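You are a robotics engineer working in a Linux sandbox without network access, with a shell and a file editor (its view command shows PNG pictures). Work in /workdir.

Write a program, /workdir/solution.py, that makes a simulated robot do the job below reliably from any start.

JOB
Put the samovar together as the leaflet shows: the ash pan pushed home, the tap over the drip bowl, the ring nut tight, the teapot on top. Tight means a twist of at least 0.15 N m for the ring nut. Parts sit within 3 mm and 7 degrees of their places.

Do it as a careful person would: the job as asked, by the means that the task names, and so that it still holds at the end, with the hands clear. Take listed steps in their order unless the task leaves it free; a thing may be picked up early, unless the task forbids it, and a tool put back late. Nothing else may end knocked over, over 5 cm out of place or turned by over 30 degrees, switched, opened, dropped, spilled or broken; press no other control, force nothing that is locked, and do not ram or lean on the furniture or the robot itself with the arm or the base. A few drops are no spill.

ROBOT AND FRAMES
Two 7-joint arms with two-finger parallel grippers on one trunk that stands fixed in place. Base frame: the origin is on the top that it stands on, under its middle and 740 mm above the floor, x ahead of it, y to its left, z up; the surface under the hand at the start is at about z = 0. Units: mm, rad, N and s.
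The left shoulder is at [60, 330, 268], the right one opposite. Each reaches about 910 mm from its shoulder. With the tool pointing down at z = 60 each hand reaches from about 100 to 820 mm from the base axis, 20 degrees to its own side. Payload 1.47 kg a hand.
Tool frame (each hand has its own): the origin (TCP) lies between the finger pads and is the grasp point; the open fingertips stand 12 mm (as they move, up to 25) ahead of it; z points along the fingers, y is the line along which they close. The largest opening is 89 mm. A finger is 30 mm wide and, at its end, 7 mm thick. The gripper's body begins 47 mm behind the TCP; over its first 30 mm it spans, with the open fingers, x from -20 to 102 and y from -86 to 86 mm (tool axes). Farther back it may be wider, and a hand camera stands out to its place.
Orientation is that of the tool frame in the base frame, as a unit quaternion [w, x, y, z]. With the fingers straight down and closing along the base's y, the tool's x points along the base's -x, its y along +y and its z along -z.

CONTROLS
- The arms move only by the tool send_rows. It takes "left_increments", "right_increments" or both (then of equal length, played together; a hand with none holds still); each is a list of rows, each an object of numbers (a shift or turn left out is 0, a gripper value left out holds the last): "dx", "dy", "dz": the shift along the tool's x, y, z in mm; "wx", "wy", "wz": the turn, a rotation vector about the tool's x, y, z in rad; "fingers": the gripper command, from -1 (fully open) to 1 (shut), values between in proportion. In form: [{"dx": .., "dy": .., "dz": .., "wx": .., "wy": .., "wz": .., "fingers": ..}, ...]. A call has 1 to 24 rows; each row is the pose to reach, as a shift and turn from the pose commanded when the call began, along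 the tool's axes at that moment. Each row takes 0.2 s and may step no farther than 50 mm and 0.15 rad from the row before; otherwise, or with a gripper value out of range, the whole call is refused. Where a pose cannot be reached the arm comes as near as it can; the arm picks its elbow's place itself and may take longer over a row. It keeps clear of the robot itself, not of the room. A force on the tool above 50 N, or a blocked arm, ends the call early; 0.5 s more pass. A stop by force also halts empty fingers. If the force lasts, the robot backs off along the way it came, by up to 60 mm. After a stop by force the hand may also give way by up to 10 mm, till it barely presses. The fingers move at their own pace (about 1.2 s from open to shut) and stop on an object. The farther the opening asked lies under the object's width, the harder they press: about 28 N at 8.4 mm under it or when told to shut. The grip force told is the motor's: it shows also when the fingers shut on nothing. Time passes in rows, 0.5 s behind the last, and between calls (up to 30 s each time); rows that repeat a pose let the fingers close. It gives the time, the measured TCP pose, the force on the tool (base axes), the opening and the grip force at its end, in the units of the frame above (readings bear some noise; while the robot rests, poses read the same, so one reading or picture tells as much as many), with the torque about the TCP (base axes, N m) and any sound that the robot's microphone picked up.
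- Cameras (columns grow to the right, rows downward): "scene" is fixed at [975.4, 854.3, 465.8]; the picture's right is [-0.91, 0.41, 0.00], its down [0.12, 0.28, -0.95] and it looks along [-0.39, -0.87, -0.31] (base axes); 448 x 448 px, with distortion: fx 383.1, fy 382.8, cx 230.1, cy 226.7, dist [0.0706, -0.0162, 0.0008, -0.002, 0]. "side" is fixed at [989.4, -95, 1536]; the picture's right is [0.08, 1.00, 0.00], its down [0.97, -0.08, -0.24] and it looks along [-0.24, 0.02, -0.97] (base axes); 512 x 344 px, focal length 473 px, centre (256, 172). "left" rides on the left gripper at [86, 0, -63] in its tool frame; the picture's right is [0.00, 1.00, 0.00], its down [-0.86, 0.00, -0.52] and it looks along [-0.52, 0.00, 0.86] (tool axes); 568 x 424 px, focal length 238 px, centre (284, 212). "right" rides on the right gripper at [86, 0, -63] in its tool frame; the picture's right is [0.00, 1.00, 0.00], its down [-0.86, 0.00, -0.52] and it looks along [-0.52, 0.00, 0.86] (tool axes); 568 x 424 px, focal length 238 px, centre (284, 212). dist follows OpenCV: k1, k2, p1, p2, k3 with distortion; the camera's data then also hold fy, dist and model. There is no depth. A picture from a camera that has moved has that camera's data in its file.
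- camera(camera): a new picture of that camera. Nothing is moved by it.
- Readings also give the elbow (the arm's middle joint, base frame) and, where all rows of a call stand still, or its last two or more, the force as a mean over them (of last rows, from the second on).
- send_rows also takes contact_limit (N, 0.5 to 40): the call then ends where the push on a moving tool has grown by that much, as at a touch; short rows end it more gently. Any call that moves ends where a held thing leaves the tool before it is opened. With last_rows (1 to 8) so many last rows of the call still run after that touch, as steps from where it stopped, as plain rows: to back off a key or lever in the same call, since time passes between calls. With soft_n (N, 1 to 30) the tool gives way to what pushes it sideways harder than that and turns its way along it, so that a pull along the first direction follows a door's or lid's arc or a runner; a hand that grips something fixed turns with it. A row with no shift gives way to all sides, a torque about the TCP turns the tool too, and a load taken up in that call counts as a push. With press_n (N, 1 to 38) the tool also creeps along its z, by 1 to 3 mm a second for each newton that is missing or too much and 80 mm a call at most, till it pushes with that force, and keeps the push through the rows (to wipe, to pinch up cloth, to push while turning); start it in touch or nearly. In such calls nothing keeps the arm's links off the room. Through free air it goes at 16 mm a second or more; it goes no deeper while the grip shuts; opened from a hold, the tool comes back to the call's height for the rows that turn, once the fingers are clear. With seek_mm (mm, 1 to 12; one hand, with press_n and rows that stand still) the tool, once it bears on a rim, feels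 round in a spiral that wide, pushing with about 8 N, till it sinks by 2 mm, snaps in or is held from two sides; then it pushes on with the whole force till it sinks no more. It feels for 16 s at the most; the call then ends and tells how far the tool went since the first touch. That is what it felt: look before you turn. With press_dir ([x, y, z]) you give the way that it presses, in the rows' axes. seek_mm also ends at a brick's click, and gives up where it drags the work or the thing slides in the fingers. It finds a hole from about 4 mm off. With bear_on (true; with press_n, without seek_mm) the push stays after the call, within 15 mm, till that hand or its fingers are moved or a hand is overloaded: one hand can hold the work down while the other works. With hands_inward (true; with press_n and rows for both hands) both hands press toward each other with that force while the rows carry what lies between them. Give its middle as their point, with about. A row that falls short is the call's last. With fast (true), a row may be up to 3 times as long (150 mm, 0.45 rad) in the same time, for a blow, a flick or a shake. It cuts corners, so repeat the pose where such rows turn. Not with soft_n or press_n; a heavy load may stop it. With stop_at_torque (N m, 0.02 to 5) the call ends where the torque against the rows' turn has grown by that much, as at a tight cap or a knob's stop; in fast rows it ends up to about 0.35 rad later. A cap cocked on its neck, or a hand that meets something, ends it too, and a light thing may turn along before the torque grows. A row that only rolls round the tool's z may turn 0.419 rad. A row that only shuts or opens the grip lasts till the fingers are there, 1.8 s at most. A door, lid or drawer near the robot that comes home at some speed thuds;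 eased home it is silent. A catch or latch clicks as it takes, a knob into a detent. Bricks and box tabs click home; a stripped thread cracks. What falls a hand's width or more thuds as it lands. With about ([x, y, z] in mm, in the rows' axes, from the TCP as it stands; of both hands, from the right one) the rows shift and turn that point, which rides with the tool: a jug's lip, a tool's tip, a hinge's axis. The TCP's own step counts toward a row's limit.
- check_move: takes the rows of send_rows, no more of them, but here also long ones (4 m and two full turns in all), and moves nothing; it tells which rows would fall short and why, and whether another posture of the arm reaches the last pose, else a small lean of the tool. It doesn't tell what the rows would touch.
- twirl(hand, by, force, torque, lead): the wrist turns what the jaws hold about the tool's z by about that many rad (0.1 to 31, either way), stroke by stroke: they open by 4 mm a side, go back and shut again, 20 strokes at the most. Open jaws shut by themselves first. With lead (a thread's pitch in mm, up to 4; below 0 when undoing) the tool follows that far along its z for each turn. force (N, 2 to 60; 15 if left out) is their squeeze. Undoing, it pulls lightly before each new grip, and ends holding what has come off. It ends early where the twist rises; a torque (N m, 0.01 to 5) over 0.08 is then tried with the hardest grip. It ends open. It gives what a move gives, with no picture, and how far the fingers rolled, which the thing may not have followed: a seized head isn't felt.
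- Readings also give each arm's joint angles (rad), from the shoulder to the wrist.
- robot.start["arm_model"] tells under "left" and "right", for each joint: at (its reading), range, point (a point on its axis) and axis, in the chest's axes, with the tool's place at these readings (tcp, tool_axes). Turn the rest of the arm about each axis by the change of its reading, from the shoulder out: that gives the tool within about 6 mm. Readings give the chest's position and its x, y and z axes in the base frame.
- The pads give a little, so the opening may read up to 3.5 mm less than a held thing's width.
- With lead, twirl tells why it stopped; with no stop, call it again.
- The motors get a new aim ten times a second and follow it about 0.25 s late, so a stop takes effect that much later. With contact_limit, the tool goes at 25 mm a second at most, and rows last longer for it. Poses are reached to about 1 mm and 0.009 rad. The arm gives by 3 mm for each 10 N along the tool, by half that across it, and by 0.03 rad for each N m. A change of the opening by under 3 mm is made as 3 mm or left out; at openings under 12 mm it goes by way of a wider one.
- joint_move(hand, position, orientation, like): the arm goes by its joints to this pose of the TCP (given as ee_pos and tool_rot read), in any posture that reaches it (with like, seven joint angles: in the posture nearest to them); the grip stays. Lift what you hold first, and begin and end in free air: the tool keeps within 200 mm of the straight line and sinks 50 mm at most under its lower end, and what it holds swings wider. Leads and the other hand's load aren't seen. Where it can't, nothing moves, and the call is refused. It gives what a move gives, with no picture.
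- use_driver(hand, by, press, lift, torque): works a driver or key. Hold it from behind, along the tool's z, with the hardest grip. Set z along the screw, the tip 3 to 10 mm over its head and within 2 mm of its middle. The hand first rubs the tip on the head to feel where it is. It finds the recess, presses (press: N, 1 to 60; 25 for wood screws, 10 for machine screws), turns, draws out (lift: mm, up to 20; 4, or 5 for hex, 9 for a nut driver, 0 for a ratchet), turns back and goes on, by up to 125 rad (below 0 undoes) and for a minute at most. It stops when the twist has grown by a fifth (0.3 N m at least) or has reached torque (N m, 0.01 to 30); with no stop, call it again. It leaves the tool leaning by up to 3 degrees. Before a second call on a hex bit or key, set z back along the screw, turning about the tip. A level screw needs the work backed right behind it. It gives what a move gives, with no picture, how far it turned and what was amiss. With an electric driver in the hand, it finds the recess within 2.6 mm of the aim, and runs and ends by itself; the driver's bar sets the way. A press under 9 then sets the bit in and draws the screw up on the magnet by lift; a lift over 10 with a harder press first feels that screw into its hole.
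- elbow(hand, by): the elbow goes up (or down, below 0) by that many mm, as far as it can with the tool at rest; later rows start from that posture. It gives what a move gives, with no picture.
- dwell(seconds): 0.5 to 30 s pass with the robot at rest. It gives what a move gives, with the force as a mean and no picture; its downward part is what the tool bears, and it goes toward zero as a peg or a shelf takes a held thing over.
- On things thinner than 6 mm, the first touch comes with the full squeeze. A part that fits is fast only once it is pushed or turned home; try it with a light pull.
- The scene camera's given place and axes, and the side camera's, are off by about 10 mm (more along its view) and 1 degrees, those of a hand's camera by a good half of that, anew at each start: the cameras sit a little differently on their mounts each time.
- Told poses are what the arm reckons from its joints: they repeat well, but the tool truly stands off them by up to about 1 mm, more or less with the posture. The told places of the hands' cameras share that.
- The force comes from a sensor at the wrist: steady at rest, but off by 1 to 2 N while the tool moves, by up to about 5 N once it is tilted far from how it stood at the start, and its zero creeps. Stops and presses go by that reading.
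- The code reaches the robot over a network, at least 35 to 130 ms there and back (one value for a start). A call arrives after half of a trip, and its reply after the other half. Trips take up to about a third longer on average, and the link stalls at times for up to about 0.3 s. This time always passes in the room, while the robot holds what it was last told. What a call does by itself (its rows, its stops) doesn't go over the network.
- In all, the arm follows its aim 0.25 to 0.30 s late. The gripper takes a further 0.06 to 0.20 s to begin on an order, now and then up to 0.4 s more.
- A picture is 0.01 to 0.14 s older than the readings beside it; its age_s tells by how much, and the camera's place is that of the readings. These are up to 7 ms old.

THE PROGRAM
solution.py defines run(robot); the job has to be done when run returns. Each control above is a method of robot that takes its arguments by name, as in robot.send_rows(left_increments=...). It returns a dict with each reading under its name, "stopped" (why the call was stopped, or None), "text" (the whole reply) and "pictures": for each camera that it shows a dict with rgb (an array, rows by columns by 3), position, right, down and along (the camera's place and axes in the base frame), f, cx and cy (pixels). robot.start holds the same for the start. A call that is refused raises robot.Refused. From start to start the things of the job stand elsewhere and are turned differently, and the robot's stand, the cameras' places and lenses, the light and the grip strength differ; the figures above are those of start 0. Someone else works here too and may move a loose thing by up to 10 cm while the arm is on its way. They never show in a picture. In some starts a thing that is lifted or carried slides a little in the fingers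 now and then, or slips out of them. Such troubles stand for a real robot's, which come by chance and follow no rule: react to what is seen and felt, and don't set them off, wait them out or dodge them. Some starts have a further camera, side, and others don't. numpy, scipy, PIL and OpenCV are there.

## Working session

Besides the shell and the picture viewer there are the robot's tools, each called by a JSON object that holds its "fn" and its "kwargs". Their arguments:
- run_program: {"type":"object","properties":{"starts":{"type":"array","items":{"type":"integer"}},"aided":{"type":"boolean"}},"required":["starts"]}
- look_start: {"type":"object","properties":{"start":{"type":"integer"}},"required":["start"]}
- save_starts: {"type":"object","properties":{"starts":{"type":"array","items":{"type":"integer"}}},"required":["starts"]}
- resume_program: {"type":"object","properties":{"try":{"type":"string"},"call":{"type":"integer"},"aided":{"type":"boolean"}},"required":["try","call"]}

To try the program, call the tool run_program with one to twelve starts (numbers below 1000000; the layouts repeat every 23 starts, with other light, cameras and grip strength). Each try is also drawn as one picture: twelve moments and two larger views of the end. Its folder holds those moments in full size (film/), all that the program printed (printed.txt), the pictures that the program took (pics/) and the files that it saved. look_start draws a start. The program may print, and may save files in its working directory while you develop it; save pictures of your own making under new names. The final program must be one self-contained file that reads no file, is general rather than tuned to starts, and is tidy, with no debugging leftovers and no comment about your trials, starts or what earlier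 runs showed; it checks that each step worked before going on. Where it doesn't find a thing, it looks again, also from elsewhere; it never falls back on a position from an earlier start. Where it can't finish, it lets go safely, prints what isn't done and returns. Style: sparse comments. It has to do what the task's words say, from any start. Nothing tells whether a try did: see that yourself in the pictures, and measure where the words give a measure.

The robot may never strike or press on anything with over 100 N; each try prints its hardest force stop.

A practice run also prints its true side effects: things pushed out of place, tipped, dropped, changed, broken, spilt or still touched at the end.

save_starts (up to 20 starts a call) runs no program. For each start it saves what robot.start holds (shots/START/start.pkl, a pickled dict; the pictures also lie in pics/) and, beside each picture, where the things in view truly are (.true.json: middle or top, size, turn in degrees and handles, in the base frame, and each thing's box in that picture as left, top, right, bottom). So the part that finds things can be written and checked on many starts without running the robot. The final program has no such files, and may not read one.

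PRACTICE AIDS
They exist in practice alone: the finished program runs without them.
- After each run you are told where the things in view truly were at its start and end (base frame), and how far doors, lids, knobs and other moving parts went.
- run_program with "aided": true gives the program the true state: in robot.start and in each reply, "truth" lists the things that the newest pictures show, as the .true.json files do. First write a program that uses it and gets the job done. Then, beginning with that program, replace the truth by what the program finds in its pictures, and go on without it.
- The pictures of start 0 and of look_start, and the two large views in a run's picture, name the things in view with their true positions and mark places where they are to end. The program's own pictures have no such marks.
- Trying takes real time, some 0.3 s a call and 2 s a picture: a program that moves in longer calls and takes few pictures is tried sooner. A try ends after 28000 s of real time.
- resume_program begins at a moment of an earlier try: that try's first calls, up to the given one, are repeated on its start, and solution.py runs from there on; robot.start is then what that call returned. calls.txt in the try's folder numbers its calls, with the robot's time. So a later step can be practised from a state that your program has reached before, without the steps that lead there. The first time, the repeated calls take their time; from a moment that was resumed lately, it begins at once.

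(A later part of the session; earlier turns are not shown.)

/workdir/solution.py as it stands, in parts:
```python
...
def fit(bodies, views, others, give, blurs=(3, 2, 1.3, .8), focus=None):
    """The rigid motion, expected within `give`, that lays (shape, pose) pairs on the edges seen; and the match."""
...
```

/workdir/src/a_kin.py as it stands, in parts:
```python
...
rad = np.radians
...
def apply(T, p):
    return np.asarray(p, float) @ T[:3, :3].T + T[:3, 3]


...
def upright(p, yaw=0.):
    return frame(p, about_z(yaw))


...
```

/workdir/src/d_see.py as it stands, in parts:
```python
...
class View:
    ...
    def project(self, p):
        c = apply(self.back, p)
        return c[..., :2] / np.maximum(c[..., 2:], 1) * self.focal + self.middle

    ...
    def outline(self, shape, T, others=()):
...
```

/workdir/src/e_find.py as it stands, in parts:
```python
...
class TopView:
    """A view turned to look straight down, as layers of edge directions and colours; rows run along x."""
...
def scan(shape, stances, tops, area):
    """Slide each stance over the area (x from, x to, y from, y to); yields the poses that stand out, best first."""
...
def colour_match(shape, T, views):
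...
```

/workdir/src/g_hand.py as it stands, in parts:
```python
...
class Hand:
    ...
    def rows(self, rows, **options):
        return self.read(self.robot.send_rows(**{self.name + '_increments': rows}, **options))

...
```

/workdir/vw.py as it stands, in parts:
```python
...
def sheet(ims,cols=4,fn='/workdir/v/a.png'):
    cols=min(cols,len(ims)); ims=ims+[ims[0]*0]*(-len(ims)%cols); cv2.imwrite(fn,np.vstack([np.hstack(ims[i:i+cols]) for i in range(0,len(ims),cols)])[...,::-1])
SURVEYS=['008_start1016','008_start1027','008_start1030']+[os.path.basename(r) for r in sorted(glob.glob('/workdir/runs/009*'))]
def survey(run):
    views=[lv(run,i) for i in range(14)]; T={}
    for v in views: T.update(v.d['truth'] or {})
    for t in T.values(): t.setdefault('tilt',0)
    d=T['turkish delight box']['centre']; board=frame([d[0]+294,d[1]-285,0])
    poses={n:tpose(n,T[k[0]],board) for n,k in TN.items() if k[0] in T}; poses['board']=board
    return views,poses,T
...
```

```bash
cd /workdir; head -c 2500 truth_all.txt; ls shots | tr '\n' ' '; ls runs/008_start1027 runs/008_start1027/film
```

```text
--- 0 ['scene', 'left', 'right', 'side']
  ash pan                [595.0, 86.0, 29.0] [99.0, 68.0, 34.0] 90.0 0 [12.0, 46.0] {}
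  dried mint box         [280.0, 310.0, 9.0] [70.0, 45.0, 18.0] 175.0 0 [0.0, 18.0] {}
  drip bowl              [730.0, 218.0, 28.0] [58.0, 58.0, 32.0] -70.0 0 [12.0, 44.0] {}
  fruit leather pack     [155.0, 230.0, 9.0] [85.0, 48.0, 18.0] 172.0 0 [0.0, 18.0] {}
  ring nut               [756.0, -412.0, 18.0] [56.0, 56.0, 18.0] -93.0 19 [0.0, 36.0] {}
  samovar base           [592.0, -75.0, 140.0] [140.0, 195.0, 256.0] 90.0 0 [12.0, 268.0] {}
  samovar crown          [511.0, -458.0, 32.0] [76.0, 76.0, 40.0] 16.0 0 [12.0, 52.0] {}
  samovar leaflet        [284.0, -315.0, 133.0] [420.0, 193.0, 265.0] 95.0 0 [0.0, 265.0] {}
  samovar tank           [513.0, -290.0, 71.0] [214.0, 177.0, 118.0] 90.0 0 [12.0, 130.0] {}
  sealing ring           [747.0, -180.0, 16.0] [60.0, 60.0, 8.0] 61.0 24 [-4.0, 36.0] {}
  small teapot           [432.0, 124.0, 45.0] [152.0, 92.0, 66.0] -89.0 0 [12.0, 78.0] {}
  tank lid               [433.0, 291.0, 27.0] [130.0, 130.0, 30.0] 81.0 0 [12.0, 42.0] {}
  tap key                [705.0, -465.0, 38.0] [25.0, 16.0, 52.0] -162.0 0 [12.0, 64.0] {}
  tea infuser            [735.0, 129.0, 35.0] [54.0, 54.0, 46.0] 125.0 0 [12.0, 58.0] {}
  teapot lid             [621.0, 184.0, 34.0] [54.0, 54.0, 43.0] -75.0 0 [12.0, 55.0] {}
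  turkish delight box    [286.0, 210.0, 11.0] [100.0, 52.0, 22.0] -174.0 0 [0.0, 22.0] {}
--- 1 ['scene', 'left', 'right', 'side']
  ash pan                [727.0, 179.0, 29.0] [99.0, 68.0, 34.0] -56.0 0 [12.0, 46.0] {}
  dried mint box         [280.0, 260.0, 9.0] [70.0, 45.0, 18.0] 175.0 0 [0.0, 18.0] {}
  drip bowl              [757.0, -173.0, 24.0] [58.0, 58.0, 32.0] -94.0 29 [-5.0, 53.0] {}
  fruit leather pack     [155.0, 180.0, 9.0] [85.0, 48.0, 18.0] 172.0 0 [0.0, 18.0] {}
  ring nut               [663.0, -490.0, 21.0] [56.0, 56.0, 18.0] -52.0 0 [12.0, 30.0] {}
  samovar base           [593.0, -125.0, 140.0] [140.0, 195.0, 256.0] 90.0 0 [12.0, 268.0] {}
  samovar crown          [488.0, -528.0, 32.0] [76.0, 76.0, 40.0] 24.0 0 [12.0, 52.0] {}
  samovar leaflet        [259.0, -346.0, 133.0] [420.0, 193.0, 265.0] 85.0 0 [0.0, 265.0] {}
  samovar tank           [513.0, -340.0, 71.0] [214.0, 177.0, 118.0] 90.0 0 [12.0, 130.0] {}
  sealing ring           [690.0, -260.0, 16.0] [60.0, 60.0, 8.0] 90.0 0 [12.0, 20.0] {}
  small teapot           [429.0, -27.0, 45.0] [152.0, 92.0, 66.0] -93.0 0 [12.0, 0 1 10 11 12 13 14 15 16 17 18 19 2 20 21 22 3 4 5 6 7 8 9 runs/008_start1027:
calls.txt
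film
film.png
log.txt
pics
printed.txt
solution.py
view0.pkl
view1.pkl
view10.pkl
view100.pkl
view101.pkl
view102.pkl
view103.pkl
view104.pkl
view105.pkl
view106.pkl
view107.pkl
view108.pkl
view109.pkl
view11.pkl
view110.pkl
view111.pkl
view12.pkl
view13.pkl
view14.pkl
view15.pkl
view16.pkl
view17.pkl
view18.pkl
view19.pkl
view2.pkl
view20.pkl
view21.pkl
view22.pkl
view23.pkl
view24.pkl
view25.pkl
view26.pkl
view27.pkl
view28.pkl
view29.pkl
view3.pkl
view30.pkl
view31.pkl
view32.pkl
view33.pkl
view34.pkl
view35.pkl
view36.pkl
view37.pkl
view38.pkl
view39.pkl
view4.pkl
view40.pkl
view41.pkl
view42.pkl
view43.pkl
view44.pkl
view45.pkl
view46.pkl
view47.pkl
view48.pkl
view49.pkl
view5.pkl
view50.pkl
view51.pkl
view52.pkl
view53.pkl
view54.pkl
view55.pkl
view56.pkl
view57.pkl
view58.pkl
view59.pkl
view6.pkl
view60.pkl
view61.pkl
view62.pkl
view63.pkl
view64.pkl
view65.pkl
view66.pkl
view67.pkl
view68.pkl
view69.pkl
view7.pkl
view70.pkl
view71.pkl
view72.pkl
view73.pkl
view74.pkl
view75.pkl
view76.pkl
view77.pkl
view78.pkl
view79.pkl
view8.pkl
view80.pkl
view81.pkl
view82.pkl
view83.pkl
view84.pkl
view85.pkl
view86.pkl
view87.pkl
view88.pkl
view89.pkl
view9.pkl
view90.pkl
view91.pkl
view92.pkl
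view93.pkl
view94.pkl
view95.pkl
view96.pkl
view97.pkl
view98.pkl
view99.pkl

runs/008_start1027/film:
00_0s.png
01_23s.png
02_60s.png
03_89s.png
04_112s.png
05_141s.png
06_200s.png
07_249s.png
08_309s.png
09_381s.png
10_592s.png
11_665s.png
```

View /workdir/runs/008_start1027/film.png

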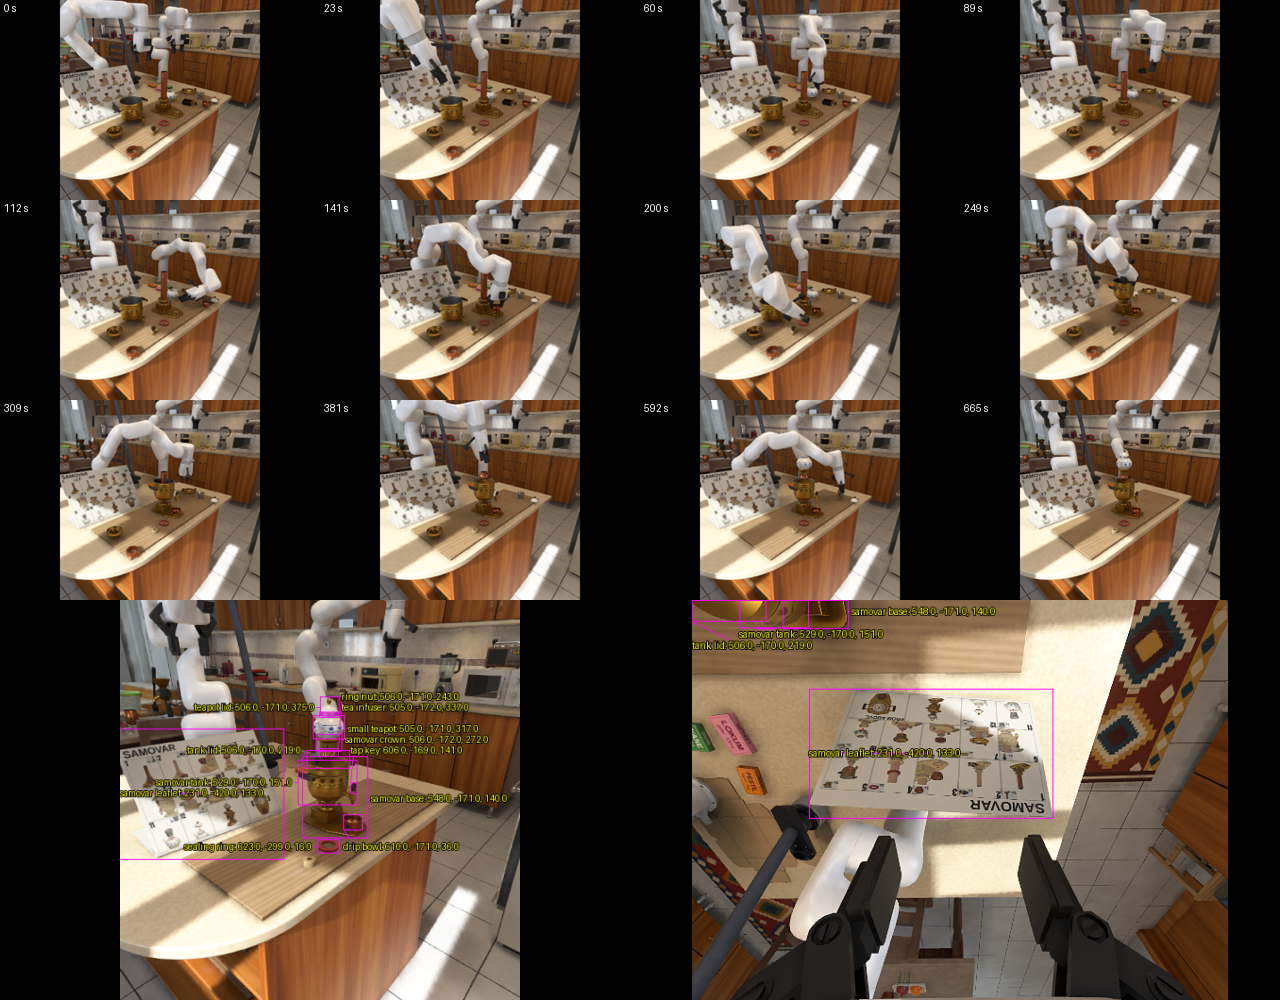

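```bash
cd /workdir; cat runs/008_start1027/printed.txt | tail -30; grep -n "TEXT" runs/008_start1027/log.txt | cut -c1-900 | head; grep -n "twirl" runs/008_start1027/calls.txt | cut -c1-400
```

```text
ash pan the teapot has shifted in the fingers
sealing ring no clear way for the arm
sealing ring the sealing ring is not where it was
sealing ring no clear way for the arm
335:433s#263     TEXT time_s: 432.9 | left_ee_pos: [309.5, 459.9, 517.7] | left_tool_rot: [0.0, 1.0, -0.001, 0.002] | left_force: [-0.4, 0.7, -0.4] | left_mean force: [-0.26, 0.64, -0.27] | left_wrist_torque: [-0.09, -0.07, 0.02] | left_width: 24.8 | left_grasp_force: 0.0 | left_joint angles: [-0.478, -0.442, -0.002, 1.599, 0.002, 1.983, -0.482] | left_elbow: [-9.0, 294.0, 555.3] | right_ee_pos: [506.4, -171.4, 263.4] | right_tool_rot: [-0.014, -0.505, 0.863, -0.002] | right_force: [-0.5, 0.1, -0.3] | right_mean force: [-0.26, 0.1, -0.21] | right_wrist_torque: [-0.01, -0.07, -0.01] | right_width: 68.8 | right_grasp_force: 0.1 | right_joint angles: [0.23, 0.014, 0.115, 1.916, -0.01, 1.237, 2.435] | right_elbow: [112.9, -311.1, 559.8] | chest position:
337:479s#264     TEXT time_s: 478.6 | left_ee_pos: [309.5, 459.9, 517.7] | left_tool_rot: [0.0, 1.0, -0.001, 0.002] | left_force: [0.1, 0.6, -0.4] | left_mean force: [-0.15, 0.66, -0.32] | left_wrist_torque: [-0.09, -0.01, 0.02] | left_width: 24.8 | left_grasp_force: 0.1 | left_joint angles: [-0.478, -0.442, -0.002, 1.599, 0.0, 1.983, -0.482] | left_elbow: [-9.0, 294.0, 555.3] | right_ee_pos: [505.7, -170.6, 260.7] | right_tool_rot: [0.008, 0.995, 0.095, -0.013] | right_force: [-0.2, -0.1, 0.0] | right_mean force: [-0.29, -0.04, -0.04] | right_wrist_torque: [0.01, -0.03, -0.01] | right_width: 68.1 | right_grasp_force: 0.1 | right_joint angles: [0.187, 0.016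, 0.161, 1.922, -0.01, 1.234, 0.161] | right_elbow: [114.1, -311.1, 560.0] | chest position: [-
263:263 432.9 s twirl
264:264 478.6 s twirl
```

```bash
cd /workdir; python3 - <<'E'
import re,json
s=None;rows={}
for l in open('truth_all.txt'):
    if l.startswith('---'): s=int(l.split()[1]); rows[s]={}; continue
    m=re.match(r'\s+(.+?)\s+(\[.*?\]) (\[.*?\]) (\S+) (\S+) (\[.*?\])',l)
    rows[s][m[1]]=(json.loads(m[2]),float(m[4]),float(m[5]),json.loads(m[6]))
for s,r in rows.items():
    d=r['turkish delight box'][0]; b=(d[0]+294,d[1]-285)
    rel=lambda n:(round(r[n][0][0]-b[0]),round(r[n][0][1]-b[1]))
    print(s,b,'base',rel('samovar base'),r['samovar base'][1],'tank',rel('samovar tank'),r['samovar tank'][1],'key',rel('tap key') if 'tap key' in r else None,[(n[-6:],rel(n),v[2],v[3][0]) for n,v in r.items() if (v[2]>0 or v[3][0]<11) and 'box' not in n and 'pack' not in n and ('leaflet' not in n or v[2]>0)])
E
```

```text
0 (580.0, -75.0) base (12, 0) 90.0 tank (-67, -215) 90.0 key (125, -390) [('ng nut', (176, -337), 19.0, 0.0), ('g ring', (167, -105), 24.0, -4.0)]
1 (580.0, -125.0) base (13, 0) 90.0 tank (-67, -215) 90.0 key (82, -203) [('p bowl', (177, -48), 29.0, -5.0)]
2 (630.0, -25.0) base (13, 0) 90.0 tank (-18, -200) 113.0 key (141, -32) [('p bowl', (178, 98), 27.0, -6.0), (' crown', (17, -530), 0.0, 0.0), ('eaflet', (-74, -262), 108.0, -33.0), ('ot lid', (181, 319), 27.0, -8.0)]
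3 (580.0, -125.0) base (14, -10) 90.0 tank (-66, -225) 90.0 key (146, 10) [(' crown', (-45, -478), 0.0, 0.0), ('ot lid', (181, 333), 33.0, -8.0)]
4 (530.0, -75.0) base (12, 0) 90.0 tank (-67, -215) 90.0 key (158, 39) [(' board', (0, 0), 0.0, 0.0)]
5 (580.0, 175.0) base (12, 0) 90.0 tank (-67, -215) 90.0 key (84, -190) [('p bowl', (176, 76), 30.0, -6.0), (' board', (0, 0), 0.0, 0.0)]
6 (580.0, -125.0) base (13, 7) 90.0 tank (-67, -208) 90.0 key (53, -290) [('ng nut', (177, -340), 19.0, -2.0)]
7 (580.0, -125.0) base (13, 0) 90.0 tank (-67, -215) 90.0 key (-112, -63) [('p bowl', (175, 154), 34.0, -11.0), ('g ring', (169, -94), 22.0, -5.0)]
8 (580.0, -125.0) base (12, 0) 90.0 tank (-67, -215) 90.0 key (97, -156) []
9 (580.0, -175.0) base (12, 0) 90.0 tank (-14, -216) -13.0 key (140, -219) [(' crown', (-59, -457), 0.0, 0.0), ('eaflet', (-268, -317), 101.0, -39.0), ('g ring', (170, 19), 21.0, -4.0), ('nk lid', (-147, 413), 9.0, -4.0)]
10 (530.0, -175.0) base (13, 0) 90.0 tank (-67, -215) 90.0 key (91, -410) [(' board', (0, 0), 0.0, 0.0), (' crown', (-7, -464), 0.0, 0.0), ('g ring', (171, 3), 20.0, -4.0), ('nk lid', (-145, 397), 10.0, -6.0)]
11 (530.0, -175.0) base (13, 0) 90.0 tank (-67, -215) 90.0 key (54, -220) [(' board', (0, 0), 0.0, 0.0), (' crown', (-9, -445), 22.0, -8.0), ('g ring', (173, 22), 19.0, -4.0)]
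12 (530.0, -125.0) base (12, 0) 90.0 tank (-67, -215) 90.0 key (148, -16) []
13 (580.0, -175.0) base (13, 0) 90.0 tank (-67, -215) 90.0 key (52, -218) []
14 (530.0, -75.0) base (-27, -8) -82.0 tank (-67, -215) 90.0 key (122, -247) [('p bowl', (177, 176), 30.0, -10.0), (' board', (0, 0), 0.0, 0.0), (' crown', (0, -451), 18.0, -7.0)]
15 (530.0, -175.0) base (19, 4) 90.0 tank (-61, -211) 90.0 key (126, -243) [(' board', (6, 4), 0.0, 0.0)]
16 (530.0, -75.0) base (24, -5) 89.0 tank (-61, -219) 89.0 key (-146, -2) []
17 (580.0, -75.0) base (13, 0) 90.0 tank (-67, -215) 90.0 key (145, -69) []
18 (580.0, -125.0) base (117, -80) -1.0 tank (-67, -215) 90.0 key (60, -249) []
19 (530.0, -175.0) base (-42, 8) -98.0 tank (-67, -215) 90.0 key (153, 47) [(' board', (0, 0), 0.0, 0.0), (' crown', (-3, -454), 16.0, -8.0), ('nk lid', (-122, 419), 10.0, -5.0)]
20 (530.0, -75.0) base (-51, 15) 89.0 tank (-36, -209) 92.0 key (171, -34) [('ng nut', (169, -391), 26.0, -4.0), (' board', (0, 0), 0.0, 0.0), ('g ring', (171, -104), 20.0, -4.0), ('ap key', (171, -34), 0.0, 0.0)]
21 (630.0, -175.0) base (16, 2) 90.0 tank (-62, -213) 90.0 key (161, -214) []
22 (580.0, -125.0) base (18, 4) 91.0 tank (-60, -212) 91.0 key (169, -213) [(' crown', (0, -466), 0.0, 0.0), ('ot lid', (182, 262), 32.0, -10.0)]
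```

```bash
cd /workdir; cat > t.py <<'E'
from vw import *
for run in SURVEYS[int(sys.argv[1])::2]:
    views,poses,T=survey(run); tops=[TopView(v) for v in views]; p=PARTS['leaflet']; t0=time.time()
    st=[upright((0,0,0),rad(a)) for a in range(-24,25,2)]
    c=apply(poses['leaflet'],p.shape.centre); C=list(islice(scan(p.shape,st,tops,(50,800,-750,750)),4)); out=[]
    for s,x in C:
        M,m=fit([(p.shape,x)],views,[],(20,20,.5,.002,.002,.1),blurs=(5,3,2,1.3)); y=M@x
        out.append((round(s,2),round(m,2),round(colour_match(p.shape,y,views),2),(apply(y,p.shape.centre)-c)[:2].round().astype(int).tolist()))
    print(run,int(run[-4:])%23,str(out).replace('np.float64','').replace('(','').replace(')',''),round(time.time()-t0),flush=True)
E
export OMP_NUM_THREADS=1 OPENBLAS_NUM_THREADS=1; python3 t.py 0 > o1.txt & python3 t.py 1 > o2.txt; wait; cat o1.txt o2.txt
```

```text
008_start1016 4 [0.51, 0.53, 0.61, [-5, 0], 0.44, 0.37, 0.63, [-10, -89], 0.43, 0.25, 0.41, [32, 217], 0.41, 0.32, 0.53, [1, 89]] 7
008_start1030 18 [0.5, 0.54, 0.64, [-3, 1], 0.44, 0.37, 0.66, [-3, -89], 0.42, 0.33, 0.54, [-2, 91], 0.37, 0.24, 0.63, [-88, 17]] 7
009_start1013 1 [0.46, 0.46, 0.56, [-2, -1], 0.42, 0.28, 0.57, [61, 94], 0.41, 0.33, 0.56, [-11, -91], 0.41, 0.24, 0.57, [61, 169]] 7
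009_start1017 5 [0.55, 0.47, 0.69, [-1, 0], 0.49, 0.31, 0.58, [-13, 89], 0.48, 0.31, 0.56, [82, 0], 0.43, 0.32, 0.49, [82, 70]] 7
009_start1021 9 [0.35, 0.18, 0.26, [373, 42], 0.34, 0.37, 0.43, [-14, 1120], 0.34, 0.21, 0.28, [391, 644], 0.34, 0.13, 0.55, [16, 54]] 7
009_start1026 14 [0.55, 0.52, 0.59, [-3, 1], 0.44, 0.35, 0.59, [-4, -90], 0.43, 0.31, 0.39, [33, 311], 0.42, 0.31, 0.53, [-2, 89]] 8
009_start1033 21 [0.5, 0.46, 0.73, [-2, -1], 0.41, 0.26, 0.57, [80, 0], 0.41, 0.21, 0.62, [-5, 87], 0.4, 0.28, 0.7, [-1, -91]] 7
008_start1027 15 [0.49, 0.5, 0.56, [-4, 2], 0.46, 0.39, 0.72, [575, 139], 0.42, 0.35, 0.71, [575, 232], 0.41, 0.29, 0.44, [43, 56]] 7
009_start1012 0 [0.49, 0.47, 0.64, [-2, 1], 0.44, 0.29, 0.59, [-10, 90], 0.41, 0.27, 0.66, [-75, -3], 0.39, 0.24, 0.59, [33, -93]] 7
009_start1014 2 [0.36, 0.11, 0.67, [-195, -66], 0.35, 0.12, 0.71, [-197, -171], 0.35, 0.11, 0.62, [2, -134], 0.34, 0.16, 0.19, [178, 602]] 7
009_start1019 7 [0.43, 0.49, 0.5, [-3, 0], 0.41, 0.28, 0.46, [65, 466], 0.41, 0.3, 0.48, [65, 360], 0.4, 0.28, 0.49, [65, 280]] 7
009_start1023 11 [0.49, 0.32, 0.52, [34, 220], 0.48, 0.49, 0.51, [-2, 0], 0.47, 0.34, 0.48, [34, 333], 0.44, 0.32, 0.52, [34, 142]] 7
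009_start1031 19 [0.45, 0.53, 0.53, [-2, 0], 0.4, 0.39, 0.23, [21, 379], 0.39, 0.32, 0.37, [22, 148], 0.38, 0.22, 0.61, [543, 146]] 7
```

```bash
cd /workdir; cat > t3.py <<'E'
from vw import *
views,poses,T=survey('009_start1013'); p=PARTS['leaflet']
ims=[]
for i in (7,8,9,10,11,13):
    v=views[i]; im=v.raw.copy()
    q,t,w=v.outline(p.shape,poses['leaflet'])
    for u in v.project(q): cv2.circle(im,(int(u[0]),int(u[1])),1,(255,0,0),-1)
    ims.append(cv2.resize(im,None,fx=.72,fy=.72,interpolation=cv2.INTER_AREA))
sheet(ims,3)
E
python3 t3.py
```

```text
(no output)
```

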